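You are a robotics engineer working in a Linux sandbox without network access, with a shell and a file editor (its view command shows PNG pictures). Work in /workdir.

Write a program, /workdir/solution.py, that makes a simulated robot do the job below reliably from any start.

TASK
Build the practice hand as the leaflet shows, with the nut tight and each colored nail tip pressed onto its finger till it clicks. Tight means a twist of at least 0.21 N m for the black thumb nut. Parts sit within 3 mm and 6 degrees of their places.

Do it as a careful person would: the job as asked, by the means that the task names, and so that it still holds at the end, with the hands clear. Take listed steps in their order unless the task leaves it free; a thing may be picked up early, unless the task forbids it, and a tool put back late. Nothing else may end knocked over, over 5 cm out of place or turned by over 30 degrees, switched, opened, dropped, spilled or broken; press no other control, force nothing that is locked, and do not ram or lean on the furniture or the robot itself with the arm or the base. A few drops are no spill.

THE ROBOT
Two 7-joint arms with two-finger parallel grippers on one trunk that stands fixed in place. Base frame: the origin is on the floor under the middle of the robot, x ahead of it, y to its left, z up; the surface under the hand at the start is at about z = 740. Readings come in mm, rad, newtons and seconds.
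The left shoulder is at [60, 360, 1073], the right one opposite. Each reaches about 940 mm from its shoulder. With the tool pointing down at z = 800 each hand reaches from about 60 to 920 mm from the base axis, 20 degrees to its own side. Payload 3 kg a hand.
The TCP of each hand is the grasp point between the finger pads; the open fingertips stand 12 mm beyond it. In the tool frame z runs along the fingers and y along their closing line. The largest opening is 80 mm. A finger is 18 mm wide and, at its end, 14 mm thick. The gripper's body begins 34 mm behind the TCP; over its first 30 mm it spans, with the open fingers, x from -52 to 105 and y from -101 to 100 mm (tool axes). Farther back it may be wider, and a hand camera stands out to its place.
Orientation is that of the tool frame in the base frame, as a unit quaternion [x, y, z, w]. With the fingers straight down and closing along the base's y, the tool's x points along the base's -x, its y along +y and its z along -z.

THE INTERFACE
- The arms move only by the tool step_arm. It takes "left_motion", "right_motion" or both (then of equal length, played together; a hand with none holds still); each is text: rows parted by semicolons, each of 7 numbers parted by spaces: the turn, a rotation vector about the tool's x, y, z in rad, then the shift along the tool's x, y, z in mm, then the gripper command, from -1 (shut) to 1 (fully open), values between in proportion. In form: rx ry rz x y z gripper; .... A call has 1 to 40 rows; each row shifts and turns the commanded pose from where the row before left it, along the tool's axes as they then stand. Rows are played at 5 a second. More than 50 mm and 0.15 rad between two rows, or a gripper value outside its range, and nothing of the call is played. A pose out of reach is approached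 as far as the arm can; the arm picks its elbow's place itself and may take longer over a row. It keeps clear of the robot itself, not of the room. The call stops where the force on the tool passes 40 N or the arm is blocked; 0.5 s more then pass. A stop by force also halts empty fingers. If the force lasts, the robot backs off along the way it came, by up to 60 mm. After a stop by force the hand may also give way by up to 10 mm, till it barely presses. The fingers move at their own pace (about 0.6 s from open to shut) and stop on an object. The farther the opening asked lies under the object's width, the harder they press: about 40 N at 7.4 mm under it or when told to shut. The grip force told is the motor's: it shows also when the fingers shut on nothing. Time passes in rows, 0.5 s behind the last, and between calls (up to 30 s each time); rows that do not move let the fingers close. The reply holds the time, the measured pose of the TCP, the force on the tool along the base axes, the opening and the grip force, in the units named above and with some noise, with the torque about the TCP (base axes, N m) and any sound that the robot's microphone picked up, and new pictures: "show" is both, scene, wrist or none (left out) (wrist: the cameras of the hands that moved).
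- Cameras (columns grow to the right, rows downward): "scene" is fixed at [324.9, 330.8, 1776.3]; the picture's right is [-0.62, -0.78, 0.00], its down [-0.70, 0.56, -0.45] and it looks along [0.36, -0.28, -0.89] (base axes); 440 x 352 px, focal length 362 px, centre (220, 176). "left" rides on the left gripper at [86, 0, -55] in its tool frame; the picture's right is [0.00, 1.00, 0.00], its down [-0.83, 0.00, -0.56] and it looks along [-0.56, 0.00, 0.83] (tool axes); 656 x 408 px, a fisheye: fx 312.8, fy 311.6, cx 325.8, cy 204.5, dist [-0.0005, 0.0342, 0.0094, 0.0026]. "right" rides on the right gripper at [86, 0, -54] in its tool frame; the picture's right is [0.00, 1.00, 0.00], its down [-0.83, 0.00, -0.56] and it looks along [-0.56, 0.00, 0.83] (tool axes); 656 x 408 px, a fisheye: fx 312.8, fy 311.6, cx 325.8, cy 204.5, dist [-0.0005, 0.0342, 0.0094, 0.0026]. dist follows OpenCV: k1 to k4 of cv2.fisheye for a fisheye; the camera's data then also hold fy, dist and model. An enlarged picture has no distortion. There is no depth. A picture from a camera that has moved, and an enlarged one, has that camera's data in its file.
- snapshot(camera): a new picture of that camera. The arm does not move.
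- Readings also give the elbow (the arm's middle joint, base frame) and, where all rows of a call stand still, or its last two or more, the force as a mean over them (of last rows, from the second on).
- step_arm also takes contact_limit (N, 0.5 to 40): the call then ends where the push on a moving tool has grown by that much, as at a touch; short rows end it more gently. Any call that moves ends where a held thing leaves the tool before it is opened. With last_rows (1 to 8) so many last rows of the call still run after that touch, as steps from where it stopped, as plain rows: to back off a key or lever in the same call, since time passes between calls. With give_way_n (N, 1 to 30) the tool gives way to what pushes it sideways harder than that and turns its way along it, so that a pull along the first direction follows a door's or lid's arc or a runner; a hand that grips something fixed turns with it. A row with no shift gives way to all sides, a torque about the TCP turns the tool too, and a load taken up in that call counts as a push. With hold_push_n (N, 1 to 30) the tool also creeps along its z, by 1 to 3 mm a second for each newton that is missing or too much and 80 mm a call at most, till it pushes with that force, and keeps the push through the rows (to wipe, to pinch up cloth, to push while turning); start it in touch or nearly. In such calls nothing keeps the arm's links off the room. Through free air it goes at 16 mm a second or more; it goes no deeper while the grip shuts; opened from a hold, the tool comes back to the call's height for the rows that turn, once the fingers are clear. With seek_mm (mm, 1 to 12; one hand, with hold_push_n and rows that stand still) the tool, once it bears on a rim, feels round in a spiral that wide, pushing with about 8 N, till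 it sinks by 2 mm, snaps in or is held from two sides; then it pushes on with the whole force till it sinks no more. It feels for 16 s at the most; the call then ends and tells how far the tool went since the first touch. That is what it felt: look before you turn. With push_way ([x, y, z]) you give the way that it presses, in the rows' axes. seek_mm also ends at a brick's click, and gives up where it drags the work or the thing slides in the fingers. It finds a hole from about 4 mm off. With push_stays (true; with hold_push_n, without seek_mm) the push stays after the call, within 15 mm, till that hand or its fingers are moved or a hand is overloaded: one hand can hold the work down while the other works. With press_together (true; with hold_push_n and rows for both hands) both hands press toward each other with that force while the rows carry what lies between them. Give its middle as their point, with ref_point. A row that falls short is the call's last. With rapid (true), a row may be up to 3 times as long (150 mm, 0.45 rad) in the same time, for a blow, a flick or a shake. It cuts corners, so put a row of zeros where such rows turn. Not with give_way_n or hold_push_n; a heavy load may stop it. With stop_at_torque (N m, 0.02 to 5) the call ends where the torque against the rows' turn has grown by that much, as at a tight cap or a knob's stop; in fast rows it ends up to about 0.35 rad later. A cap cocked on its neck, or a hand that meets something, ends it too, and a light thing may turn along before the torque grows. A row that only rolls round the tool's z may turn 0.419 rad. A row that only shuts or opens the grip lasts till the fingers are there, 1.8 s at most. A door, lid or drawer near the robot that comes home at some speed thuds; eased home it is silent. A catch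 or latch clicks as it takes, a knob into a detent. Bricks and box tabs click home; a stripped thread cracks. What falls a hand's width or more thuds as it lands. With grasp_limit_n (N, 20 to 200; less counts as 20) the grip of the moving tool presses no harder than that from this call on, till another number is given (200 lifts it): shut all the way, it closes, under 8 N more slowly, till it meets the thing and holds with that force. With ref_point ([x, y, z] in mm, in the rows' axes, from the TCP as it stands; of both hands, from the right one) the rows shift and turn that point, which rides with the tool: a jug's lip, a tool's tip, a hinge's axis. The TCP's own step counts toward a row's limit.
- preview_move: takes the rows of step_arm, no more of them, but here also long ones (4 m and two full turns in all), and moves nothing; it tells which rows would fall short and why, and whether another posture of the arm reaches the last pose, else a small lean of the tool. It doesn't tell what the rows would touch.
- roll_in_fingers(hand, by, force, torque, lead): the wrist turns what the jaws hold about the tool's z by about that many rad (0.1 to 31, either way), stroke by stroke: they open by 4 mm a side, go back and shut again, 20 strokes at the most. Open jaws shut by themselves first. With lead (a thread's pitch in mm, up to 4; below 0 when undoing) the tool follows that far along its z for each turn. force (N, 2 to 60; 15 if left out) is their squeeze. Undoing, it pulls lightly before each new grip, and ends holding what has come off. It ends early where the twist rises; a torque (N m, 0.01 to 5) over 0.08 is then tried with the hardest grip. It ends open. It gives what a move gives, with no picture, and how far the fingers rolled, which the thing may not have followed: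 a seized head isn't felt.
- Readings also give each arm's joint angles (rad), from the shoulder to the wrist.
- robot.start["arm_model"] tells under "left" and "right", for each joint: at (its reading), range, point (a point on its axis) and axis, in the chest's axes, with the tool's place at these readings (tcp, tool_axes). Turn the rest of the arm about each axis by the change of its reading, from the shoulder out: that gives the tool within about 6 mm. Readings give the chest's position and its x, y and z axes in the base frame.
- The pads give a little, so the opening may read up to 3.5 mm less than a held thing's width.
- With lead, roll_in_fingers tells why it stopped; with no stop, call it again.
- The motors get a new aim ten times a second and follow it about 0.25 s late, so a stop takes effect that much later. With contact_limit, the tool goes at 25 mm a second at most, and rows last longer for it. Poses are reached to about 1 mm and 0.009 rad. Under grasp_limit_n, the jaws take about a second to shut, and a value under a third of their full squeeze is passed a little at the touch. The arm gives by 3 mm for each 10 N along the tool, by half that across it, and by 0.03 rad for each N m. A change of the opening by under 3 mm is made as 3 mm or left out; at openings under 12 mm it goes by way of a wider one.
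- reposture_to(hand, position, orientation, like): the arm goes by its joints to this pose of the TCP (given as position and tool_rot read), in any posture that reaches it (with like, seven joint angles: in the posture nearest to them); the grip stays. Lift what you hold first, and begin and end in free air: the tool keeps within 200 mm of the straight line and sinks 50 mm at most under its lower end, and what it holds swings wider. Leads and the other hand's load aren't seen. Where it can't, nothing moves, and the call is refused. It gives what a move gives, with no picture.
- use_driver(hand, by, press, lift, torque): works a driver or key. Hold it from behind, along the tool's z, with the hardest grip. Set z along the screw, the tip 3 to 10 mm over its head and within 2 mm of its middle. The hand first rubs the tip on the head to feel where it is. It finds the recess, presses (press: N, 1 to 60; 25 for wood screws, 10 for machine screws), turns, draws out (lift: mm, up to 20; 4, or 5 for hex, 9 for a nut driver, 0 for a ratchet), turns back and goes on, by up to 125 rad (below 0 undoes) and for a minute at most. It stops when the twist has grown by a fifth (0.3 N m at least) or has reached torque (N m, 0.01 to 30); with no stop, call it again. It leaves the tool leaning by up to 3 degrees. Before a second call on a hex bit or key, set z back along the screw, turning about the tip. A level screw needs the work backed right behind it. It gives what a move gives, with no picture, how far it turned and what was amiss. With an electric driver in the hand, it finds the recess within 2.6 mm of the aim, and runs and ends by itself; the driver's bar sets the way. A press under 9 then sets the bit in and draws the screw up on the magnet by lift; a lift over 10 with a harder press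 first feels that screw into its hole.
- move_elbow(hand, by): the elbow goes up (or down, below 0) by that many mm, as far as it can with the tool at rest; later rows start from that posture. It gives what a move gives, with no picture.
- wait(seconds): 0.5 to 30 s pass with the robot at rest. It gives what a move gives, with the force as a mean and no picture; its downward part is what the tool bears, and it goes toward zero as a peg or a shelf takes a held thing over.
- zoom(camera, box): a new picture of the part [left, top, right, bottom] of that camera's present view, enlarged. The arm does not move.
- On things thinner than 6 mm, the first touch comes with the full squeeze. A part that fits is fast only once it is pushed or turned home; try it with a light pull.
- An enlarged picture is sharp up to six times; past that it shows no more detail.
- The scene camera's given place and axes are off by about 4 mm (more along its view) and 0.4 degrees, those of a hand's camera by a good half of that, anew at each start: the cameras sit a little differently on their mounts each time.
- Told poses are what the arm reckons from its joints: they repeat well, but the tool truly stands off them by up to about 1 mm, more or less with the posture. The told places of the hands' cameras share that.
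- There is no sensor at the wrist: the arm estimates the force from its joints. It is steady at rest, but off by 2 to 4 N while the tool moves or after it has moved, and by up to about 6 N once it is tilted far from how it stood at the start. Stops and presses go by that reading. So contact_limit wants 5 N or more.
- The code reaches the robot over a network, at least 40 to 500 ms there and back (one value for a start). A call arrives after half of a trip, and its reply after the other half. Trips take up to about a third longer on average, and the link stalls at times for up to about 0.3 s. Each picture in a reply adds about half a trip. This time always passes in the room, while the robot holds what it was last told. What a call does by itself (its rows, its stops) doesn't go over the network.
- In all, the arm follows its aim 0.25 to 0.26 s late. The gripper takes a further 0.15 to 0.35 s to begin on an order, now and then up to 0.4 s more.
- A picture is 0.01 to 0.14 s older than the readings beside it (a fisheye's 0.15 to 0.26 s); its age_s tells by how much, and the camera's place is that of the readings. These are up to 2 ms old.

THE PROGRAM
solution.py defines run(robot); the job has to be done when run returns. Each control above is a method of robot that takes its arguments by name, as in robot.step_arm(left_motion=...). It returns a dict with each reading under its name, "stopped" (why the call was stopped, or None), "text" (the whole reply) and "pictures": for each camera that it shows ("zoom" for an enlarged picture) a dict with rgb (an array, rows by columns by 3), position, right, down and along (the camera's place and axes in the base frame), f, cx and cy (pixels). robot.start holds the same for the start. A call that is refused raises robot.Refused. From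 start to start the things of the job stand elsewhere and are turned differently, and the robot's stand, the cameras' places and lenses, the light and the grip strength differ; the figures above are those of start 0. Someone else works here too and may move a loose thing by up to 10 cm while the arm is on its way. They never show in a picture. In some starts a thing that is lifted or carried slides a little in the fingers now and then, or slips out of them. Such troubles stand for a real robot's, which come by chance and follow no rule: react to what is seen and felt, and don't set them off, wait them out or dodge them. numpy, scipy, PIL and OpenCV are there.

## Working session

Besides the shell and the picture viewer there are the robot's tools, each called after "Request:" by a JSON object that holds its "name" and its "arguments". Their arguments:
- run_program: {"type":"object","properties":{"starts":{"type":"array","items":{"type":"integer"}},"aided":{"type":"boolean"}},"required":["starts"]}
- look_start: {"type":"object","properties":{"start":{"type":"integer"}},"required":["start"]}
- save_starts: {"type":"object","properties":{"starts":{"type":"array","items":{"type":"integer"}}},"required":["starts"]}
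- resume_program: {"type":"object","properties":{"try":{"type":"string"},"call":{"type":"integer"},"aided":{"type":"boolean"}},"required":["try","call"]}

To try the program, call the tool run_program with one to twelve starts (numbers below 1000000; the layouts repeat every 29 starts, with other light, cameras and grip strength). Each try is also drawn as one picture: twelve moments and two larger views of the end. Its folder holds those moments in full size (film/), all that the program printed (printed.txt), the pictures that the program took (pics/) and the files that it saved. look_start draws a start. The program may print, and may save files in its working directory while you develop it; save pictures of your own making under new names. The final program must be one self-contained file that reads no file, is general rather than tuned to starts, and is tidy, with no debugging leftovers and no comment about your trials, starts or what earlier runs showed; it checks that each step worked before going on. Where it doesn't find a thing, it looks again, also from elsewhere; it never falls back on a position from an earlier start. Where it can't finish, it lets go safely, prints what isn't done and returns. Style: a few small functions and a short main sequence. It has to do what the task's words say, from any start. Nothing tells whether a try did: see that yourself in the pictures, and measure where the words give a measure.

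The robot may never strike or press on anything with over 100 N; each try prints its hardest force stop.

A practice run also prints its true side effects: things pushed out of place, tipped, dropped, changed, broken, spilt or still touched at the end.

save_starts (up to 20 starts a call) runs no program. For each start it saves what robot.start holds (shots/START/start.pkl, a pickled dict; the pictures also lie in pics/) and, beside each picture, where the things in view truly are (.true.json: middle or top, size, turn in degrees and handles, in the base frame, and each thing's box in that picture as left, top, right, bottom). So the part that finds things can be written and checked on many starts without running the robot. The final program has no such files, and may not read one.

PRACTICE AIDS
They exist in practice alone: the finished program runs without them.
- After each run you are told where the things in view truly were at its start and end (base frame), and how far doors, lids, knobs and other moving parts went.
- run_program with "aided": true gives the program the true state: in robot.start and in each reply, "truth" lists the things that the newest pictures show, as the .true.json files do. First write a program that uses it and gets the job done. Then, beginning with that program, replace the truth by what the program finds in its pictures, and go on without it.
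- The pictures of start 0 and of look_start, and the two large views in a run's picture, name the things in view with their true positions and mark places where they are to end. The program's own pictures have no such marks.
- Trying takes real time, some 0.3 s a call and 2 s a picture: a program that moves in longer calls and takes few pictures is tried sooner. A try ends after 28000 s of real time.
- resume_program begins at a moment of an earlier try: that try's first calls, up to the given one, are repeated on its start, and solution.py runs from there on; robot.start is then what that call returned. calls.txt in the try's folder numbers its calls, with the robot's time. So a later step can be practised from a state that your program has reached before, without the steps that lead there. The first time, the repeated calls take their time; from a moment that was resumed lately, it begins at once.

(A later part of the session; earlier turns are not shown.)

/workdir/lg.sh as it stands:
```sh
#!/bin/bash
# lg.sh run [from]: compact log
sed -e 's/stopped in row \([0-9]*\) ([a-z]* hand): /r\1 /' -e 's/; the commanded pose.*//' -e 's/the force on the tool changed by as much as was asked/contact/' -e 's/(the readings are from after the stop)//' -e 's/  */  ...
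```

Request:
{"name": "run_program", "arguments": {"starts": [1,4,8,9,11,12,13,14,15,16,17,18], "aided": true}}

```text
start 1: the program ran to its end; ended at 1208 s after 530 calls; force stops 0; side effects: none; picture: runs/026_start1/film.png
truly, at the start (base frame, mm): practice hand palm middle [551.0, 94.0, 749.0], turned 6.0 degrees; practice hand cover middle [666.0, 377.0, 746.0], turned -15.0 degrees; practice thumb middle [856.0, -60.0, 749.0], turned -10.0 degrees; practice index finger middle [593.0, -258.0, 749.0], turned -13.0 degrees; practice middle finger middle [860.0, -430.0, 749.0], turned 63.0 degrees; practice ring finger middle [847.0, -167.0, 749.0], turned 172.0 degrees; practice little finger middle [467.0, -301.0, 749.0], turned 138.0 degrees; black thumb nut middle [644.0, 122.0, 748.0], turned -122.0 degrees; teal nail tip middle [823.0, 156.0, 762.0], turned -101.0 degrees; red nail tip middle [849.0, 289.0, 762.0], turned -101.0 degrees; pink nail tip middle [832.0, 200.0, 762.0], turned -101.0 degrees; purple nail tip middle [815.0, 112.0, 762.0], turned -101.0 degrees; orange nail tip middle [840.0, 245.0, 762.0], turned -101.0 degrees; nail tip holder middle [833.0, 200.0, 751.0], turned -101.0 degrees
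truly, at the end (base frame, mm): practice hand palm middle [744.0, -91.0, 771.0], turned -89.0 degrees; practice hand cover middle [744.0, -90.0, 786.0], turned -91.0 degrees; practice thumb middle [722.0, -33.0, 775.0], turned -150.0 degrees; practice index finger middle [672.0, -47.0, 775.0], turned -113.0 degrees; practice middle finger middle [665.0, -78.0, 775.0], turned -97.0 degrees; practice ring finger middle [669.0, -107.0, 775.0], turned -81.0 degrees; practice little finger middle [680.0, -134.0, 775.0], turned -63.0 degrees; black thumb nut middle [741.0, -90.0, 801.0], turned -132.0 degrees; teal nail tip middle [707.0, 0.0, 782.0], turned -150.0 degrees; red nail tip middle [631.0, -32.0, 782.0], turned -114.0 degrees; pink nail tip middle [618.0, -72.0, 782.0], turned -97.0 degrees; purple nail tip middle [625.0, -113.0, 782.0], turned -81.0 degrees; orange nail tip middle [645.0, -148.0, 782.0], turned -63.0 degrees
index: it slipped out of the jaws; looking for it again
The hand is built.

start 4: the program ran to its end; ended at 944 s after 380 calls; force stops 0; side effects: none; picture: runs/026_start4/film.png
truly, at the start (base frame, mm): practice hand palm middle [627.0, 140.0, 749.0], turned -122.0 degrees; practice hand cover middle [609.0, 302.0, 746.0], turned -154.0 degrees; practice thumb middle [637.0, -228.0, 749.0], turned 166.0 degrees; practice index finger middle [807.0, -131.0, 749.0], turned 35.0 degrees; practice middle finger middle [552.0, -275.0, 749.0], turned 12.0 degrees; practice ring finger middle [794.0, -407.0, 749.0], turned 170.0 degrees; practice little finger middle [515.0, -404.0, 749.0], turned -109.0 degrees; black thumb nut middle [686.0, 440.0, 748.0], turned 108.0 degrees; teal nail tip middle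 [804.0, 180.0, 762.0], turned -101.0 degrees; red nail tip middle [830.0, 313.0, 762.0], turned -101.0 degrees; pink nail tip middle [813.0, 224.0, 762.0], turned -101.0 degrees; purple nail tip middle [796.0, 136.0, 762.0], turned -101.0 degrees; orange nail tip middle [822.0, 269.0, 762.0], turned -101.0 degrees; nail tip holder middle [815.0, 224.0, 751.0], turned -101.0 degrees
truly, at the end (base frame, mm): practice hand palm middle [695.0, -40.0, 771.0], turned -88.0 degrees; practice hand cover middle [694.0, -40.0, 786.0], turned -90.0 degrees; practice thumb middle [672.0, 17.0, 775.0], turned -149.0 degrees; practice index finger middle [622.0, 1.0, 775.0], turned -112.0 degrees; practice middle finger middle [616.0, -29.0, 775.0], turned -94.0 degrees; practice ring finger middle [620.0, -58.0, 775.0], turned -79.0 degrees; practice little finger middle [631.0, -85.0, 775.0], turned -63.0 degrees; black thumb nut middle [691.0, -40.0, 801.0], turned 51.0 degrees; teal nail tip middle [656.0, 49.0, 782.0], turned -149.0 degrees; red nail tip middle [581.0, 16.0, 782.0], turned -113.0 degrees; pink nail tip middle [569.0, -26.0, 782.0], turned -94.0 degrees; purple nail tip middle [576.0, -65.0, 782.0], turned -80.0 degrees; orange nail tip middle [596.0, -99.0, 782.0], turned -63.0 degrees
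index: the jaws did not get it; looking for it again
The hand is built.

start 8: the program ran to its end; ended at 827 s after 329 calls; force stops 0; side effects: none; picture: runs/026_start8/film.png
truly, at the start (base frame, mm): practice hand palm middle [501.0, 100.0, 749.0], turned -15.0 degrees; practice hand cover middle [642.0, 333.0, 746.0], turned 34.0 degrees; practice thumb middle [604.0, -487.0, 749.0], turned -157.0 degrees; practice index finger middle [794.0, -282.0, 749.0], turned 126.0 degrees; practice middle finger middle [706.0, -224.0, 749.0], turned 1.0 degrees; practice ring finger middle [511.0, -308.0, 749.0], turned -137.0 degrees; practice little finger middle [661.0, -360.0, 749.0], turned 6.0 degrees; black thumb nut middle [747.0, 375.0, 748.0], turned 61.0 degrees; teal nail tip middle [794.0, 154.0, 762.0], turned -84.0 degrees; red nail tip middle [780.0, 288.0, 762.0], turned -84.0 degrees; pink nail tip middle [789.0, 198.0, 762.0], turned -84.0 degrees; purple nail tip middle [799.0, 109.0, 762.0], turned -84.0 degrees; orange nail tip middle [785.0, 243.0, 762.0], turned -84.0 degrees; nail tip holder middle [791.0, 199.0, 751.0], turned -84.0 degrees
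truly, at the end (base frame, mm): practice hand palm middle [694.0, -40.0, 771.0], turned -90.0 degrees; practice hand cover middle [694.0, -40.0, 786.0], turned -90.0 degrees; practice thumb middle [673.0, 17.0, 775.0], turned -148.0 degrees; practice index finger middle [622.0, 3.0, 775.0], turned -111.0 degrees; practice middle finger middle [615.0, -26.0, 775.0], turned -97.0 degrees; practice ring finger middle [618.0, -55.0, 775.0], turned -81.0 degrees; practice little finger middle [629.0, -83.0, 775.0], turned -63.0 degrees; black thumb nut middle [691.0, -40.0, 801.0], turned 11.0 degrees; teal nail tip middle [656.0, 49.0, 782.0], turned -149.0 degrees; red nail tip middle [581.0, 17.0, 782.0], turned -112.0 degrees; pink nail tip middle [569.0, -20.0, 782.0], turned -97.0 degrees; purple nail tip middle [574.0, -61.0, 782.0], turned -81.0 degrees; orange nail tip middle [594.0, -97.0, 782.0], turned -64.0 degrees
The hand is built.

start 9: the program ran to its end; ended at 1003 s after 358 calls; force stops 0; side effects: none; picture: runs/026_start9/film.png
truly, at the start (base frame, mm): practice hand palm middle [500.0, 156.0, 749.0], turned 34.0 degrees; practice hand cover middle [464.0, 300.0, 746.0], turned -21.0 degrees; practice thumb middle [467.0, -228.0, 749.0], turned 14.0 degrees; practice index finger middle [640.0, -466.0, 749.0], turned -96.0 degrees; practice middle finger middle [750.0, -168.0, 749.0], turned 14.0 degrees; practice ring finger middle [722.0, -285.0, 749.0], turned 42.0 degrees; practice little finger middle [510.0, -394.0, 749.0], turned -111.0 degrees; black thumb nut middle [626.0, 89.0, 748.0], turned 68.0 degrees; teal nail tip middle [750.0, 152.0, 762.0], turned -99.0 degrees; red nail tip middle [771.0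, 286.0, 762.0], turned -99.0 degrees; pink nail tip middle [757.0, 197.0, 762.0], turned -99.0 degrees; purple nail tip middle [744.0, 108.0, 762.0], turned -99.0 degrees; orange nail tip middle [764.0, 241.0, 762.0], turned -99.0 degrees; nail tip holder middle [759.0, 196.0, 751.0], turned -99.0 degrees; leaflet middle [905.0, -161.0, 873.0], turned -90.0 degrees
truly, at the end (base frame, mm): practice hand palm middle [645.0, -90.0, 771.0], turned -90.0 degrees; practice hand cover middle [644.0, -90.0, 786.0], turned -90.0 degrees; practice thumb middle [623.0, -33.0, 775.0], turned -148.0 degrees; practice index finger middle [572.0, -48.0, 775.0], turned -112.0 degrees; practice middle finger middle [566.0, -77.0, 775.0], turned -96.0 degrees; practice ring finger middle [569.0, -106.0, 775.0], turned -81.0 degrees; practice little finger middle [579.0, -134.0, 775.0], turned -62.0 degrees; black thumb nut middle [641.0, -90.0, 801.0], turned 11.0 degrees; teal nail tip middle [607.0, -1.0, 782.0], turned -148.0 degrees; red nail tip middle [531.0, -34.0, 782.0], turned -112.0 degrees; pink nail tip middle [519.0, -72.0, 782.0], turned -95.0 degrees; purple nail tip middle [526.0, -112.0, 782.0], turned -82.0 degrees; orange nail tip middle [545.0, -148.0, 782.0], turned -63.0 degrees
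The hand is built.

start 11: the program ran to its end; ended at 917 s after 379 calls; force stops 0; side effects: none; picture: runs/026_start11/film.png
truly, at the start (base frame, mm): practice hand palm middle [524.0, 139.0, 749.0], turned 7.0 degrees; practice hand cover middle [655.0, 446.0, 746.0], turned -43.0 degrees; practice thumb middle [610.0, -247.0, 749.0], turned 142.0 degrees; practice index finger middle [517.0, -524.0, 749.0], turned -111.0 degrees; practice middle finger middle [470.0, -302.0, 749.0], turned -135.0 degrees; practice ring finger middle [530.0, -396.0, 749.0], turned 125.0 degrees; practice little finger middle [732.0, -197.0, 749.0], turned -82.0 degrees; black thumb nut middle [630.0, 201.0, 748.0], turned -152.0 degrees; teal nail tip middle [735.0, 156.0, 762.0], turned -95.0 degrees; red nail tip middle [746.0, 291.0, 762.0], turned -95.0 degrees; pink nail tip middle [739.0, 201.0, 762.0], turned -95.0 degrees; purple nail tip middle [732.0, 111.0, 762.0], turned -95.0 degrees; orange nail tip middle [743.0, 246.0, 762.0], turned -95.0 degrees; nail tip holder middle [741.0, 201.0, 751.0], turned -95.0 degrees; leaflet middle [911.0, -122.0, 873.0], turned -94.0 degrees
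truly, at the end (base frame, mm): practice hand palm middle [644.0, -90.0, 771.0], turned -88.0 degrees; practice hand cover middle [645.0, -90.0, 786.0], turned -90.0 degrees; practice thumb middle [622.0, -34.0, 775.0], turned -149.0 degrees; practice index finger middle [571.0, -49.0, 775.0], turned -112.0 degrees; practice middle finger middle [565.0, -78.0, 775.0], turned -96.0 degrees; practice ring finger middle [569.0, -108.0, 775.0], turned -79.0 degrees; practice little finger middle [580.0, -135.0, 775.0], turned -61.0 degrees; black thumb nut middle [641.0, -90.0, 801.0], turned 155.0 degrees; teal nail tip middle [606.0, -1.0, 782.0], turned -149.0 degrees; red nail tip middle [530.0, -35.0, 782.0], turned -113.0 degrees; pink nail tip middle [518.0, -73.0, 782.0], turned -96.0 degrees; purple nail tip middle [526.0, -116.0, 782.0], turned -80.0 degrees; orange nail tip middle [546.0, -150.0, 782.0], turned -62.0 degrees
purple: it does not go in; looking for it again
The hand is built.

start 12: the program ran to its end; ended at 1261 s after 628 calls; force stops 0; side effects: none; picture: runs/026_start12/film.png
truly, at the start (base frame, mm): practice hand palm middle [705.0, 173.0, 749.0], turned 65.0 degrees; practice hand cover middle [633.0, 309.0, 746.0], turned 16.0 degrees; practice thumb middle [716.0, -270.0, 749.0], turned 135.0 degrees; practice index finger middle [798.0, -269.0, 749.0], turned 156.0 degrees; practice middle finger middle [759.0, -396.0, 749.0], turned 82.0 degrees; practice ring finger middle [819.0, -155.0, 749.0], turned 142.0 degrees; practice little finger middle [650.0, -402.0, 749.0], turned 76.0 degrees; black thumb nut middle [736.0, 408.0, 748.0], turned -90.0 degrees; teal nail tip middle [825.0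, 200.0, 762.0], turned -91.0 degrees; red nail tip middle [826.0, 335.0, 762.0], turned -91.0 degrees; pink nail tip middle [825.0, 245.0, 762.0], turned -91.0 degrees; purple nail tip middle [824.0, 155.0, 762.0], turned -91.0 degrees; orange nail tip middle [826.0, 290.0, 762.0], turned -91.0 degrees; leaflet middle [1014.0, -77.0, 873.0], turned -93.0 degrees
truly, at the end (base frame, mm): practice hand palm middle [745.0, -40.0, 771.0], turned -90.0 degrees; practice hand cover middle [744.0, -39.0, 786.0], turned -90.0 degrees; practice thumb middle [723.0, 16.0, 775.0], turned -148.0 degrees; practice index finger middle [673.0, 3.0, 775.0], turned -113.0 degrees; practice middle finger middle [666.0, -27.0, 775.0], turned -96.0 degrees; practice ring finger middle [669.0, -56.0, 775.0], turned -80.0 degrees; practice little finger middle [679.0, -84.0, 775.0], turned -62.0 degrees; black thumb nut middle [741.0, -40.0, 801.0], turned -151.0 degrees; teal nail tip middle [706.0, 49.0, 782.0], turned -148.0 degrees; red nail tip middle [632.0, 17.0, 782.0], turned -113.0 degrees; pink nail tip middle [619.0, -23.0, 782.0], turned -96.0 degrees; purple nail tip middle [625.0, -63.0, 782.0], turned -81.0 degrees; orange nail tip middle [645.0, -98.0, 782.0], turned -63.0 degrees
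index: it slipped out of the jaws; looking for it again
The hand is built.

start 13: the program ran to its end; ended at 1134 s after 374 calls; force stops 0; side effects: none; picture: runs/026_start13/film.png
truly, at the start (base frame, mm): practice hand palm middle [584.0, 270.0, 749.0], turned -177.0 degrees; practice hand cover middle [714.0, 517.0, 746.0], turned -12.0 degrees; practice thumb middle [623.0, -233.0, 749.0], turned -6.0 degrees; practice index finger middle [725.0, -136.0, 749.0], turned -157.0 degrees; practice middle finger middle [742.0, -237.0, 749.0], turned -89.0 degrees; practice ring finger middle [640.0, -127.0, 749.0], turned -156.0 degrees; practice little finger middle [722.0, -331.0, 749.0], turned 164.0 degrees; black thumb nut middle [495.0, 319.0, 748.0], turned -57.0 degrees; teal nail tip middle [839.0, 272.0, 762.0], turned -104.0 degrees; red nail tip middle [873.0, 403.0, 762.0], turned -104.0 degrees; pink nail tip middle [850.0, 315.0, 762.0], turned -104.0 degrees; purple nail tip middle [828.0, 228.0, 762.0], turned -104.0 degrees; orange nail tip middle [862.0, 359.0, 762.0], turned -104.0 degrees; leaflet middle [922.0, -41.0, 873.0], turned -93.0 degrees
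truly, at the end (base frame, mm): practice hand palm middle [695.0, 60.0, 771.0], turned -89.0 degrees; practice hand cover middle [694.0, 60.0, 786.0], turned -90.0 degrees; practice thumb middle [672.0, 117.0, 775.0], turned -148.0 degrees; practice index finger middle [622.0, 102.0, 775.0], turned -111.0 degrees; practice middle finger middle [616.0, 72.0, 775.0], turned -95.0 degrees; practice ring finger middle [620.0, 43.0, 775.0], turned -79.0 degrees; practice little finger middle [630.0, 16.0, 775.0], turned -62.0 degrees; black thumb nut middle [691.0, 60.0, 801.0], turned -102.0 degrees; teal nail tip middle [656.0, 149.0, 782.0], turned -148.0 degrees; red nail tip middle [581.0, 115.0, 782.0], turned -111.0 degrees; pink nail tip middle [569.0, 76.0, 782.0], turned -95.0 degrees; purple nail tip middle [576.0, 35.0, 782.0], turned -80.0 degrees; orange nail tip middle [596.0, 1.0, 782.0], turned -63.0 degrees
cover: it does not go in; looking for it again
orange: it slipped out of the jaws; looking for it again
The hand is built.

start 14: the program ran to its end; ended at 1004 s after 367 calls; force stops 0; side effects: none; picture: runs/026_start14/film.png
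truly, at the start (base frame, mm): practice hand palm middle [607.0, 259.0, 749.0], turned 14.0 degrees; practice hand cover middle [438.0, 384.0, 746.0], turned 132.0 degrees; practice thumb middle [473.0, -66.0, 749.0], turned 177.0 degrees; practice index finger middle [661.0, -283.0, 749.0], turned -173.0 degrees; practice middle finger middle [647.0, -105.0, 749.0], turned -65.0 degrees; practice ring finger middle [571.0, -396.0, 749.0], turned 153.0 degrees; practice little finger middle [799.0, -179.0, 749.0], turned 29.0 degrees; black thumb nut middle [806.0, 158.0, 748.0], turned 168.0 degrees; teal nail tip middle [734.0, 291.0, 762.0], turned -99.0 degrees; red nail tip middle [756.0, 424.0, 762.0], turned -99.0 degrees; pink nail tip middle [741.0, 335.0, 762.0], turned -99.0 degrees; purple nail tip middle [727.0, 247.0, 762.0], turned -99.0 degrees; orange nail tip middle [748.0, 380.0, 762.0], turned -99.0 degrees; nail tip holder middle [743.0, 335.0, 751.0], turned -99.0 degrees; leaflet middle [982.0, -35.0, 873.0], turned -88.0 degrees
truly, at the end (base frame, mm): practice hand palm middle [694.0, 60.0, 771.0], turned -90.0 degrees; practice hand cover middle [694.0, 60.0, 786.0], turned -90.0 degrees; practice thumb middle [673.0, 117.0, 775.0], turned -149.0 degrees; practice index finger middle [622.0, 102.0, 775.0], turned -112.0 degrees; practice middle finger middle [615.0, 73.0, 775.0], turned -96.0 degrees; practice ring finger middle [619.0, 43.0, 775.0], turned -79.0 degrees; practice little finger middle [630.0, 16.0, 775.0], turned -62.0 degrees; black thumb nut middle [691.0, 60.0, 801.0], turned 124.0 degrees; teal nail tip middle [657.0, 150.0, 782.0], turned -149.0 degrees; red nail tip middle [581.0, 117.0, 782.0], turned -112.0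 degrees; pink nail tip middle [569.0, 77.0, 782.0], turned -95.0 degrees; purple nail tip middle [575.0, 36.0, 782.0], turned -80.0 degrees; orange nail tip middle [595.0, 1.0, 782.0], turned -63.0 degrees
index: it slipped out of the jaws; looking for it again
middle: the jaws did not get it; looking for it again
The hand is built.

start 15: the program ran to its end; ended at 1126 s after 445 calls; force stops 0; side effects: none; picture: runs/026_start15/film.png
truly, at the start (base frame, mm): practice hand palm middle [529.0, 161.0, 749.0], turned 7.0 degrees; practice hand cover middle [576.0, 350.0, 746.0], turned 90.0 degrees; practice thumb middle [778.0, -86.0, 749.0], turned 17.0 degrees; practice index finger middle [774.0, -297.0, 749.0], turned -15.0 degrees; practice middle finger middle [636.0, -402.0, 749.0], turned 32.0 degrees; practice ring finger middle [525.0, -153.0, 749.0], turned -139.0 degrees; practice little finger middle [764.0, -528.0, 749.0], turned -79.0 degrees; black thumb nut middle [891.0, 254.0, 748.0], turned -96.0 degrees; teal nail tip middle [764.0, 169.0, 762.0], turned -89.0 degrees; red nail tip middle [762.0, 304.0, 762.0], turned -89.0 degrees; pink nail tip middle [763.0, 214.0, 762.0], turned -89.0 degrees; purple nail tip middle [765.0, 124.0, 762.0], turned -89.0 degrees; orange nail tip middle [763.0, 259.0, 762.0], turned -89.0 degrees
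truly, at the end (base frame, mm): practice hand palm middle [694.0, -40.0, 771.0], turned -90.0 degrees; practice hand cover middle [695.0, -41.0, 786.0], turned -90.0 degrees; practice thumb middle [672.0, 17.0, 775.0], turned -149.0 degrees; practice index finger middle [622.0, 2.0, 775.0], turned -112.0 degrees; practice middle finger middle [615.0, -27.0, 775.0], turned -96.0 degrees; practice ring finger middle [618.0, -57.0, 775.0], turned -80.0 degrees; practice little finger middle [629.0, -83.0, 775.0], turned -63.0 degrees; black thumb nut middle [691.0, -40.0, 801.0], turned -149.0 degrees; teal nail tip middle [656.0, 50.0, 782.0], turned -148.0 degrees; red nail tip middle [581.0, 17.0, 782.0], turned -112.0 degrees; pink nail tip middle [568.0, -22.0, 782.0], turned -96.0 degrees; purple nail tip middle [574.0, -64.0, 782.0], turned -80.0 degrees; orange nail tip middle [594.0, -97.0, 782.0], turned -64.0 degrees
thumb: the jaws did not get it; looking for it again
thumb: the jaws did not get it; looking for it again
thumb: the jaws did not get it; looking for it again
thumb: the jaws did not get it; looking for it again
The hand is built.

start 16: the program ran to its end; ended at 1307 s after 504 calls; force stops 1, the hardest at 40 N; side effects: none; picture: runs/026_start16/film.png
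truly, at the start (base frame, mm): practice hand palm middle [502.0, 129.0, 749.0], turned -22.0 degrees; practice hand cover middle [669.0, 288.0, 746.0], turned -144.0 degrees; practice thumb middle [838.0, -124.0, 749.0], turned 167.0 degrees; practice index finger middle [517.0, -260.0, 749.0], turned -66.0 degrees; practice middle finger middle [729.0, -432.0, 749.0], turned 84.0 degrees; practice ring finger middle [753.0, -276.0, 749.0], turned 73.0 degrees; practice little finger middle [507.0, -52.0, 749.0], turned -4.0 degrees; black thumb nut middle [453.0, 285.0, 748.0], turned -8.0 degrees; teal nail tip middle [818.0, 158.0, 762.0], turned -82.0 degrees; red nail tip middle [798.0, 292.0, 762.0], turned -82.0 degrees; pink nail tip middle [811.0, 203.0, 762.0], turned -82.0 degrees; purple nail tip middle [824.0, 114.0, 762.0], turned -82.0 degrees; orange nail tip middle [805.0, 247.0, 762.0], turned -82.0 degrees; nail tip holder middle [813.0, 203.0, 751.0], turned -82.0 degrees
truly, at the end (base frame, mm): practice hand palm middle [695.0, -40.0, 771.0], turned -92.0 degrees; practice hand cover middle [694.0, -40.0, 786.0], turned -90.0 degrees; practice thumb middle [673.0, 17.0, 775.0], turned -147.0 degrees; practice index finger middle [623.0, 5.0, 775.0], turned -112.0 degrees; practice middle finger middle [616.0, -24.0, 775.0], turned -97.0 degrees; practice ring finger middle [619.0, -54.0, 775.0], turned -80.0 degrees; practice little finger middle [628.0, -82.0, 775.0], turned -62.0 degrees; black thumb nut middle [691.0, -40.0, 801.0], turned -151.0 degrees; teal nail tip middle [656.0, 49.0, 782.0], turned -146.0 degrees; red nail tip middle [582.0, 18.0, 782.0], turned -112.0 degrees; pink nail tip middle [569.0, -18.0, 782.0], turned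 -97.0 degrees; purple nail tip middle [575.0, -61.0, 782.0], turned -80.0 degrees; orange nail tip middle [594.0, -97.0, 782.0], turned -63.0 degrees
thumb: it slipped out of the jaws; looking for it again
ring: it slipped out of the jaws; looking for it again
cover: it slipped out of the jaws; looking for it again
cover: the jaws did not get it; looking for it again
teal: it slipped out of the jaws; looking for it again
teal: the jaws did not get it; looking for it again
The hand is built.

start 17: the program ran to its end; ended at 1692 s after 871 calls; force stops 4, the hardest at 40 N; side effects: none; picture: runs/026_start17/film.png
truly, at the start (base frame, mm): practice hand palm middle [540.0, 233.0, 749.0], turned -141.0 degrees; practice hand cover middle [629.0, 399.0, 746.0], turned -139.0 degrees; practice thumb middle [626.0, -144.0, 749.0], turned -144.0 degrees; practice index finger middle [644.0, -347.0, 749.0], turned -126.0 degrees; practice middle finger middle [781.0, -312.0, 749.0], turned -12.0 degrees; practice ring finger middle [501.0, -261.0, 749.0], turned -169.0 degrees; practice little finger middle [431.0, -80.0, 749.0], turned 116.0 degrees; black thumb nut middle [819.0, 414.0, 748.0], turned 165.0 degrees; teal nail tip middle [762.0, 189.0, 762.0], turned -93.0 degrees; red nail tip middle [768.0, 324.0, 762.0], turned -93.0 degrees; pink nail tip middle [764.0, 234.0, 762.0], turned -93.0 degrees; purple nail tip middle [760.0, 144.0, 762.0], turned -93.0 degrees; orange nail tip middle [766.0, 279.0, 762.0], turned -93.0 degrees; nail tip holder middle [766.0, 234.0, 751.0], turned -93.0 degrees; leaflet middle [949.0, -1.0, 873.0], turned -93.0 degrees
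truly, at the end (base frame, mm): practice hand palm middle [645.0, 10.0, 771.0], turned -88.0 degrees; practice hand cover middle [645.0, 10.0, 786.0], turned -90.0 degrees; practice thumb middle [621.0, 66.0, 775.0], turned -148.0 degrees; practice index finger middle [571.0, 51.0, 775.0], turned -112.0 degrees; practice middle finger middle [565.0, 20.0, 775.0], turned -94.0 degrees; practice ring finger middle [570.0, -9.0, 775.0], turned -79.0 degrees; practice little finger middle [580.0, -36.0, 775.0], turned -61.0 degrees; black thumb nut middle [641.0, 10.0, 801.0], turned 105.0 degrees; teal nail tip middle [604.0, 98.0, 782.0], turned -147.0 degrees; red nail tip middle [530.0, 66.0, 782.0], turned -113.0 degrees; pink nail tip middle [476.0, -51.0, 744.0], turned -21.0 degrees; purple nail tip middle [526.0, -17.0, 782.0], turned -79.0 degrees; orange nail tip middle [546.0, -51.0, 782.0], turned -63.0 degrees
middle: something is in the way of the jaws; looking for it again
middle: it slipped out of the jaws; looking for it again
middle: it slipped out of the jaws; looking for it again
purple: it slipped out of the jaws; looking for it again
pink: it slipped out of the jaws; looking for it again
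pink: the jaws did not get it; looking for it again
pink: the jaws did not get it; looking for it again
pink: the jaws did not get it; looking for it again
pink: the jaws did not get it; looking for it again
pink: the jaws did not get it; looking for it again
pink: the jaws did not get it; looking for it again
pink: it slipped out of the jaws; looking for it again
Not done: pink - it gets lost again and again

start 18: the program crashed; ended at 60 s after 27 calls; force stops 0; side effects: whand palm is still touched; picture: runs/026_start18/film.png
truly, at the start (base frame, mm): practice hand palm middle [771.0, 622.0, 749.0], turned -86.0 degrees; practice hand cover middle [601.0, 359.0, 746.0], turned -123.0 degrees; practice thumb middle [548.0, -40.0, 749.0], turned 156.0 degrees; practice index finger middle [747.0, -219.0, 749.0], turned -37.0 degrees; practice middle finger middle [540.0, -327.0, 749.0], turned 36.0 degrees; practice ring finger middle [713.0, -57.0, 749.0], turned 108.0 degrees; practice little finger middle [433.0, 20.0, 749.0], turned -105.0 degrees; black thumb nut middle [876.0, 520.0, 748.0], turned -64.0 degrees; teal nail tip middle [834.0, 221.0, 762.0], turned -77.0 degrees; red nail tip middle [804.0, 353.0, 762.0], turned -77.0 degrees; pink nail tip middle [824.0, 265.0, 762.0], turned -77.0 degrees; purple nail tip middle [844.0, 177.0, 762.0], turned -77.0 degrees; orange nail tip middle [814.0, 309.0, 762.0], turned -77.0 degrees
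truly, at the end (base frame, mm): practice hand palm middle [772.0, 621.0, 757.0], turned -86.0 degrees; practice hand cover middle [601.0, 359.0, 746.0], turned -123.0 degrees; practice thumb middle [548.0, -40.0, 749.0], turned 156.0 degrees; practice index finger middle [747.0, -219.0, 749.0], turned -37.0 degrees; practice middle finger middle [540.0, -327.0, 749.0], turned 36.0 degrees; practice ring finger middle [713.0, -57.0, 749.0], turned 108.0 degrees; practice little finger middle [433.0, 20.0, 749.0], turned -105.0 degrees; black thumb nut middle [876.0, 520.0, 748.0], turned -64.0 degrees; teal nail tip middle [834.0, 221.0, 762.0], turned -77.0 degrees; red nail tip middle [804.0, 353.0, 762.0], turned -77.0 degrees; pink nail tip middle [824.0, 265.0, 762.0], turned -77.0 degrees; purple nail tip middle [844.0, 177.0, 762.0], turned -77.0 degrees; orange nail tip middle [814.0, 309.0, 762.0], turned -77.0 degrees; nail tip holder middle [825.0, 266.0, 751.0], turned -77.0 degrees
Traceback (most recent call last):
  File "solution.py", line 1440, in run
    try: _run(Spy(robot))
         ~~~~^^^^^^^^^^^^
  File "solution.py", line 1351, in run
    insist(build_in, bench, name)
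    ~~~~~~^^^^^^^^^^^^^^^^^^^^^^^
  File "solution.py", line 1313, in insist
    return step(bench, name)
  File "solution.py", line 1285, in build_in
    lower(bench, arm, name)
    ~~~~~^^^^^^^^^^^^^^^^^^
  File "solution.py", line 1235, in lower
    goal = line_up(bench, arm, name)
  File "solution.py", line 1207, in line_up
    bench.travel(arm, hover)
    ~~~~~~~~~~~~^^^^^^^^^^^^
  File "solution.py", line 760, in travel
    route = [arm.pose, *arm.path([*(self.detour(arm, *ends) if arm.held else ends), arm.stop(goal)], step)]
                                    ~~~~~~~~~~~^^^^^^^^^^^^
  File "solution.py", line 748, in detour
    way.append(onward[way[-1]])
               ~~~~~~^^^^^^^^^
IndexError: index -9999 is out of bounds for axis 0 with size 830
```

```bash
cd /workdir; grep -h NUT runs/026_start12/log.txt runs/026_start17/log.txt; for r in 17; do ./lg.sh 026_start$r | awk '/===== build_in pink/{p=1} p' | grep -v "best v.*of 12\|best v.*of 1 " | head -150; done
```

```text
[391] NUT zero -0.00 25.654246845844945 30.5 26.4
[400] NUT 0 0.04 25.07 
[409] NUT 1 0.01 24.13 
[418] NUT 2 0.07 23.79 
[427] NUT 3 0.02 22.96 
[436] NUT 4 -0.01 22.26 
[445] NUT 5 -0.07 21.68 
[454] NUT 6 0.11 20.98 
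[463] NUT 7 0.16 20.28 
[472] NUT 8 -0.04 19.45 
[481] NUT 9 0.05 19.00 
[490] NUT 10 -0.06 13.55 
[499] NUT 11 -0.08 8.60 
[508] NUT 12 -0.06 2.98 
[517] NUT 13 -0.20 -2.06 
[526] NUT 14 -0.24 -7.45 
[535] NUT 15 -0.24 -12.29 
[544] NUT 16 0.05 -17.38 
[553] NUT 17 -0.17 -22.73 
[562] NUT 18 -0.19 -27.77 
[571] NUT 19 -0.06 -32.88 
[580] NUT 20 -0.17 -38.17 
[589] NUT 21 -0.24 -43.43 
[598] NUT 22 0.12 -48.16 
[607] NUT 23 -0.01 -53.08 
[616] NUT 24 -0.13 -58.67 
[625] NUT 25 -0.21 -64.01 
[634] NUT zero -0.00 -30.962371855647024 31.2 22.2
[643] NUT 0 -0.02 -32.05 snap
[652] NUT 1 0.09 -32.52 snap
[661] NUT 2 0.07 -33.35 snap
[670] NUT 3 0.13 -33.83 snap
[679] NUT 4 0.06 -34.55 snap
[688] NUT 5 0.08 -35.28 snap
[697] NUT 6 0.11 -35.75 snap
[706] NUT 7 0.08 -36.83 snap
[715] NUT 8 -0.00 -37.20 snap
[724] NUT 9 0.02 -38.28 snap
[733] NUT 10 -0.07 -43.33 snap
[742] NUT 11 -0.06 -48.67 snap
[751] NUT 12 0.07 -53.49 snap
[760] NUT 13 0.06 -58.57 snap
[769] NUT 14 0.07 -63.76 snap
[778] NUT 15 -0.04 -68.90 snap
[787] NUT 16 -0.08 -74.31 snap
[796] NUT 17 -0.19 -79.45 snap
[805] NUT 18 -0.32 -84.57 snap
[814] NUT 19 -0.04 -89.51 snap
[823] NUT 20 0.03 -94.62 snap
[832] NUT 21 -0.07 -99.82 snap
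[841] NUT 22 -0.06 -105.21 snap
[850] NUT 23 -0.10 -110.36 snap
[859] NUT 24 -0.17 -115.83 snap
[868] NUT 25 0.01 -120.51 snap
[462] ===== build_in pink
[467] fit v123 pink moved [-0.4 -0.35 0.52 -0. 0. -0.55] at [768.92 233.28 759.17 0. 0. -3.12] sup 0.99
[469] left cl9 t 1152.8 [766.1, 233.4, 771.9] F [-0.3, 1.6, -0.9] w 29.6 STOP None {}
[470] joint [ 0.35 0.07 -0.84 -0. 0. 0.33] sup 0.99
[470] TRUTH pink mine-true [-1.19 -0.35 0.16] yaw 0.2 tilt 0 true [764.0, 234.0, 762.0] -93.0 [758.0, 765.0]
[473] left {} t 1158.7 [653.5, 204.9, 793.5] F [1.1, 1.4, -1.7] w 0.0 STOP r9 the held thing left the tool
[473] LOST pink it slipped out of the jaws
[478] socket 0.40
[480] fit v126 pink moved [-1.35 0.79 -1.22 0.01 -0.28 -0.2 ] at [677.14 208.7 750.57 177.15 23.8 -1.29] sup 0.97
[480] EXAMINE pink [679.69 208.92 746.98 176.37 24.79 1.82] gap -0.6 sup 0.97
[480] TRUTH pink mine-true [-0.44 0.02 -0.94] yaw -131.5 tilt 180 true [674.0, 207.0, 744.0] 105.0 [740.0, 747.0]
[480] HAND pink left
[482] fit v127 pink moved [-0.44 0.06 -0.76 0. -0. 0.56] at [679.27 208.76 748.38 176.49 23.93 1.83] sup 0.98
[484] left cl9 t 1174.6 [673.0, 207.1, 755.0] F [0.4, 0.0, 0.4] w 30.0 STOP None {}
[485] joint [0.26 0.17 0.52 0. 0. 0.76] sup 0.69
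[485] TRUTH pink mine-true [-0.58 -0.11 -0.06] yaw -130.2 tilt 180 true [674.0, 207.0, 744.0] 105.0 [740.0, 747.0]
[489] best v129 pink of 3 at [487.11 -0.58 875.83 90.21 -0.87 -1.02] sup 0.83
[489] measure pink slid [-0.4 -0.02 -0. 0.39 1.25 0.02] sup 0.83
[489] TRUTH pink mine-true [-1.45 -0.27 -0.17] yaw -179.3 tilt 93 true [482.0, -4.0, 876.0] 88.0 [868.0, 884.0]
[489] meet [480.9 6.8 875.8 -90.16 -0.13 0. ] [480.57 -11.27 875.86 69.18 -69.18 69.48] [-1.009, 1.712, 1.243, 2.414, 0.382, 0.166, -0.728]
[490] near [-0.11 -0.2 20.53 -0.02 0.12 0.09] [0.428, 0.522, -0.129, 2.34, 1.887, 1.539, -2.857] low a turn about the tool's z of: [4.887, -0.698]
chest position: [0.1, -0.1, 1073.2]
chest axes: [[1.0, 0.0001, 0.0], [-0.0001, 1.0, 0.0001], [0.0, -0.0001, 1.0]]
stops so far: 1, the hardest at 40 N
[491] right cl7 t 1192.7 [481.2, -12.0, 875.6] F [1.9, -1.3, -0.3] w 44.8 STOP None {}
[491] there [-0.26 -0.63 0.73 0.03 0.07 0.03]
[493] shut 26.0 [4.0, -0.5, -1.1] [-0.9, -0.1, -4.2]
[496] ASIDE pink [443.25 -37.85 742.42 0. 0. 60. ] roll 0 drop 2.4
[497] ELBOW left [-9.9, 500.9, 1359.1] [-2.402, 0.66, 2.372, 2.459, -0.475, 1.232, 0.264]
[498] now [-7.0, 365.0, 1393.1] [-0.04, -0.461, -0.094, 2.48, -0.052, 1.126, -0.098] [458.3, 419.1, 1091.9] None
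[500] right cl6 t 1214.4 [441.0, -42.1, 752.5] F [1.0, -1.9, 1.8] w 26.0 STOP r9 contact
[500] down -1.5482621202500013 gap 0.7
[503] ELBOW right [-11.8, -466.9, 1373.1] [0.581, -0.581, -0.649, 2.471, -0.37, 1.175, 0.161]
[504] now [-5.0, -353.9, 1393.0] [-0.124, -0.459, -0.021, 2.485, -0.014, 1.11, -0.136] [459.8, -419.9, 1091.2] None
[509] socket 0.96
[511] fit v133 pink moved [ 0.91 -0.01 -0.34 0.29 -0.2 -0.21] at [446.01 -31.72 741.29 -0.79 0.74 59.44] sup 0.99
[511] EXAMINE pink [446.54 -31.67 740.19 0.42 -0.59 60.38] gap -0.0 sup 1.00
[511] TRUTH pink mine-true [-0.68 -0.34 -0.06] yaw 0.4 tilt 0 true [444.0, -37.0, 744.0] -30.0 [740.0, 747.0]
[514] fit v134 pink moved [-0.49 -0.59 0.7 -0. 0. -0.47] at [446.81 -32.39 740.92 0.42 -0.59 59.91] sup 1.00
[516] left cl9 t 1248.2 [445.2, -35.6, 757.1] F [-0.8, -2.1, 1.7] w 30.4 STOP None {}
[517] joint [ 0.11 0.05 -0.27 -0. -0. 0.07] sup 0.88
[517] TRUTH pink mine-true [-0.43 -0.91 0.4 ] yaw -0.0 tilt 0 true [444.0, -37.0, 744.0] -30.0 [740.0, 747.0]
[520] LOST pink the jaws did not get it
[521] ELBOW left [-14.9, 474.9, 1368.8] [0.613, -0.607, -0.675, 2.477, -0.393, 1.183, 0.185]
[522] now [-10.1, 366.0, 1391.9] [-0.033, -0.468, -0.106, 2.494, -0.049, 1.108, -0.108] [457.6, 419.7, 1090.4] None
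[527] socket 0.98
[529] fit v137 pink moved [ 0.87 0.13 -0.56 0.28 -0.22 -0.23] at [447.16 -32.04 740.94 -0.6 0.84 59.46] sup 1.00
[529] EXAMINE pink [447.94 -31.99 739.71 -0.88 -1.41 60.4 ] gap -0.6 sup 0.99
[529] TRUTH pink mine-true [-0.36 -0.62 -0.55] yaw 0.4 tilt 0 true [445.0, -37.0, 744.0] -30.0 [740.0, 747.0]
[532] fit v138 pink moved [-0.46 -0.73 0.61 -0. 0. -0.47] at [448.33 -32.75 740.95 -0.88 -1.41 59.93] sup 1.00
[534] left cl9 t 1282.1 [447.4, -35.0, 757.5] F [0.3, -1.1, -0.1] w 30.0 STOP None {}
[535] joint [ 0.12 0. -0.44 -0. -0. 0.12] sup 0.89
[535] TRUTH pink mine-true [ 0.07 -1.26 0.25] yaw 0.1 tilt 0 true [445.0, -37.0, 744.0] -30.0 [740.0, 747.0]
[538] LOST pink the jaws did not get it
[539] ELBOW left [-11.1, 457.8, 1375.9] [0.539, -0.564, -0.616, 2.473, -0.342, 1.164, 0.134]
[540] now [-7.1, 366.8, 1393.2] [-0.033, -0.459, -0.108, 2.487, -0.051, 1.108, -0.112] [459.5, 420.8, 1089.3] None
[545] socket 0.97
[547] fit v141 pink moved [ 1.19 0.73 -0.4 0.51 -0.25 -0.23] at [446.54 -31.6 741.41 -0.67 0.83 59.49] sup 1.00
[547] EXAMINE pink [448.46 -31.68 738.57 -7.45 -5.56 60.72] gap -2.7 sup 0.86
[547] TRUTH pink mine-true [-0.23 -0.11 -1.76] yaw 0.9 tilt 0 true [445.0, -37.0, 744.0] -30.0 [740.0, 747.0]
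[550] fit v142 pink moved [-1.16 0.16 -0.22 0. 0. -1. ] at [447.79 -32.63 741.06 -7.39 -5.61 59.73] sup 0.95
[552] left cl9 t 1315.1 [444.6, -34.4, 757.7] F [-0.2, -0.1, -0.2] w 30.0 STOP None {}
[553] joint [ 0.17 0.05 -0.54 -0. 0. -0.02] sup 0.81
[553] TRUTH pink mine-true [-0.88 -0.86 0.17] yaw -0.2 tilt 0 true [445.0, -37.0, 744.0] -30.0 [740.0, 747.0]
[556] LOST pink the jaws did not get it
[557] ELBOW left [-6.9, 515.1, 1352.1] [0.796, -0.689, -0.826, 2.457, -0.511, 1.237, 0.281]
[558] now [-4.9, 367.0, 1392.9] [-0.033, -0.456, -0.11, 2.485, -0.045, 1.11, -0.115] [459.8, 420.6, 1088.4] None
[563] socket 1.00
[565] fit v145 pink moved [ 0.97 0.69 -0.18 0.34 -0.17 -0.24] at [449.86 -33.21 741.32 -0.47 0.91 58.14] sup 1.00
[565] EXAMINE pink [451.64 -33.25 738.75 -5.49 -4.22 59.31] gap -2.3 sup 0.94
[565] TRUTH pink mine-true [-0.06 -0.65 -1.55] yaw 0.4 tilt 0 true [448.0, -38.0, 744.0] -31.0 [740.0, 747.0]
[568] fit v146 pink moved [-1.35 0.23 -0.21 0. 0. -0.97] at [450.77 -34.31 740.75 -5.44 -4.26 58.34] sup 0.93
[570] left cl9 t 1349.4 [447.8, -35.9, 756.3] F [-0.2, 0.0, 0.8] w 30.0 STOP None {}
[571] joint [-0.09 -0.03 0.18 0. 0. 0.03] sup 0.83
[571] TRUTH pink mine-true [-1.05 -1.74 0.62] yaw -0.6 tilt 0 true [448.0, -38.0, 744.0] -31.0 [740.0, 747.0]
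[572] left {} t 1351.0 [448.8, -37.6, 759.7] F [0.2, -0.2, -2.5] w 2.0 STOP r1 the force on the tool passed its limit at 40 N 
[574] LOST pink the jaws did not get it
[575] ELBOW left [-12.2, 483.9, 1366.0] [0.66, -0.621, -0.716, 2.471, -0.419, 1.192, 0.206]
[576] now [-8.0, 367.0, 1392.0] [-0.03, -0.464, -0.112, 2.492, -0.052, 1.105, -0.11] [458.9, 420.7, 1089.6] None
[581] socket 0.98
[583] fit v149 pink moved [ 0.72 0.92 0.38 0.8 -0.17 -0.3 ] at [462.36 -41.54 741.14 -0.71 0.31 63.41] sup 0.99
[583] EXAMINE pink [464.74 -41.56 737.91 -4.93 -4.63 64.8 ] gap -3.1 sup 0.93
[583] TRUTH pink mine-true [ 0.58 -0.32 -2.42] yaw 0.9 tilt 0 true [461.0, -47.0, 744.0] -26.0 [740.0, 747.0]
[585] fit v150 pink moved [-1.36 0.58 -0.13 0. 0. -1.46] at [463.66 -42.55 740.8 -4.86 -4.68 63.34] sup 0.93
[587] right cl9 t 1379.6 [461.5, -44.1, 756.7] F [0.9, -1.2, 0.8] w 29.6 STOP None {}
[588] joint [-0.13 -0.05 0.3 0. 0. 0.06] sup 0.85
[588] TRUTH pink mine-true [-0.69 -1.37 0.75] yaw -0.5 tilt 0 true [461.0, -47.0, 744.0] -26.0 [740.0, 747.0]
[589] right {} t 1381.2 [461.6, -43.1, 759.0] F [1.4, 0.8, 1.8] w 0.0 STOP r1 the force on the tool passed its limit at 40 N 
[591] LOST pink the jaws did not get it
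[596] socket 0.98
[598] fit v153 pink moved [ 1.31 0.15 -0.26 0.17 -0.42 -0.17] at [471.68 -45.31 741.58 -0.43 1.33 65.12] sup 0.99
[598] EXAMINE pink [473.01 -45.4 739.43 -1.69 -2.49 66.58] gap -1.1 sup 0.97
[598] TRUTH pink mine-true [-0.75 -0.34 -0.87] yaw 0.6 tilt 0 true [471.0, -51.0, 744.0] -24.0 [740.0, 747.0]
[598] TRANSFER pink left roll 0 grip [-3. 0. 11.5 0. 0. 90. ] there [-0.18 -0.08 4. -0. 0. -0. ] open 49
[601] fit v154 pink moved [-0.38 -1.41 0.85 0. 0. -1.28] at [474.11 -46.3 741.46 -1.66 -2.5 65.29] sup 1.00
[603] left cl9 t 1411.5 [472.8, -48.8, 757.0] F [1.0, 0.2, 0.3] w 48.8 STOP None {}
[604] joint [-0.07 0.46 -0.88 0. 0. 0.19] sup 0.83
[604] TRUTH pink mine-true [-0.17 -1.07 0.25] yaw -0.5 tilt 0 true [471.0, -51.0, 744.0] -24.0 [740.0, 747.0]
[607] LOST pink the jaws did not get it
[613] socket 0.99
[615] fit v157 pink moved [ 0.99 0.4 -0.13 0.41 -0.14 -0.22] at [472.78 -42.61 741.38 -0.89 0.78 63.6 ] sup 0.99
[615] EXAMINE pink [474.09 -42.56 739.24 -2.14 -2.91 64.82] gap -1.4 sup 0.99
[615] TRUTH pink mine-true [-0.89 -0.41 -1.08] yaw 0.8 tilt 0 true [472.0, -48.0, 744.0] -26.0 [740.0, 747.0]
[615] TRANSFER pink left roll 0 grip [ -3. 2.85 10.89 -18.82 18.82 88.56] there [-2.28 -0.11 4.45 0. -0. -0. ] open 42
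[618] fit v158 pink moved [-0.46 -0.69 0.98 0. 0. -1.11] at [474.46 -43.27 741.66 -2.11 -2.92 63.71] sup 1.00
[620] left cl9 t 1452.6 [470.3, -44.8, 757.2] F [-0.8, -0.3, -0.1] w 41.6 STOP None {}
[621] joint [ 0.16 0.1 -0.62 0. -0. -0.15] sup 0.98
[621] TRUTH pink mine-true [-0.63 -0.86 0.72] yaw -0.4 tilt 0 true [472.0, -48.0, 744.0] -26.0 [740.0, 747.0]
[622] left {} t 1454.1 [470.0, -44.6, 757.4] F [2.9, -0.3, -0.9] w 24.0 STOP r1 the force on the tool passed its limit at 40 N 
[623] LOST pink it slipped out of the jaws
[623] EXC Failed('it gets lost again and again') @ run:1351 > insist:1320
[625] left cl8 t 1464.9 [641.0, 9.2, 808.5] F [-1.0, 0.4, -1.0] w 50.0 STOP None {}
[634] NUT zero -0.00 -30.962371855647024 31.2 22.2
[643] NUT 0 -0.02 -32.05 snap
[652] NUT 1 0.09 -32.52 snap
[661] NUT 2 0.07 -33.35 snap
[670] NUT 3 0.13 -33.83 snap
[679] NUT 4 0.06 -34.55 snap
[688] NUT 5 0.08 -35.28 snap
[697] NUT 6 0.11 -35.75 snap
[706] NUT 7 0.08 -36.83 snap
[715] NUT 8 -0.00 -37.20 snap
[724] NUT 9 0.02 -38.28 snap
[733] NUT 10 -0.07 -43.33 snap
[742] NUT 11 -0.06 -48.67 snap
[751] NUT 12 0.07 -53.49 snap
[760] NUT 13 0.06 -58.57 snap
[769] NUT 14 0.07 -63.76 snap
[778] NUT 15 -0.04 -68.90 snap
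[787] NUT 16 -0.08 -74.31 snap
[796] NUT 17 -0.19 -79.45 snap
[805] NUT 18 -0.32 -84.57 snap
[814] NUT 19 -0.04 -89.51 snap
[823] NUT 20 0.03 -94.62 snap
[832] NUT 21 -0.07 -99.82 snap
[841] NUT 22 -0.06 -105.21 snap
[850] NUT 23 -0.10 -110.36 snap
[859] NUT 24 -0.17 -115.83 snap
[868] NUT 25 0.01 -120.51 snap
```

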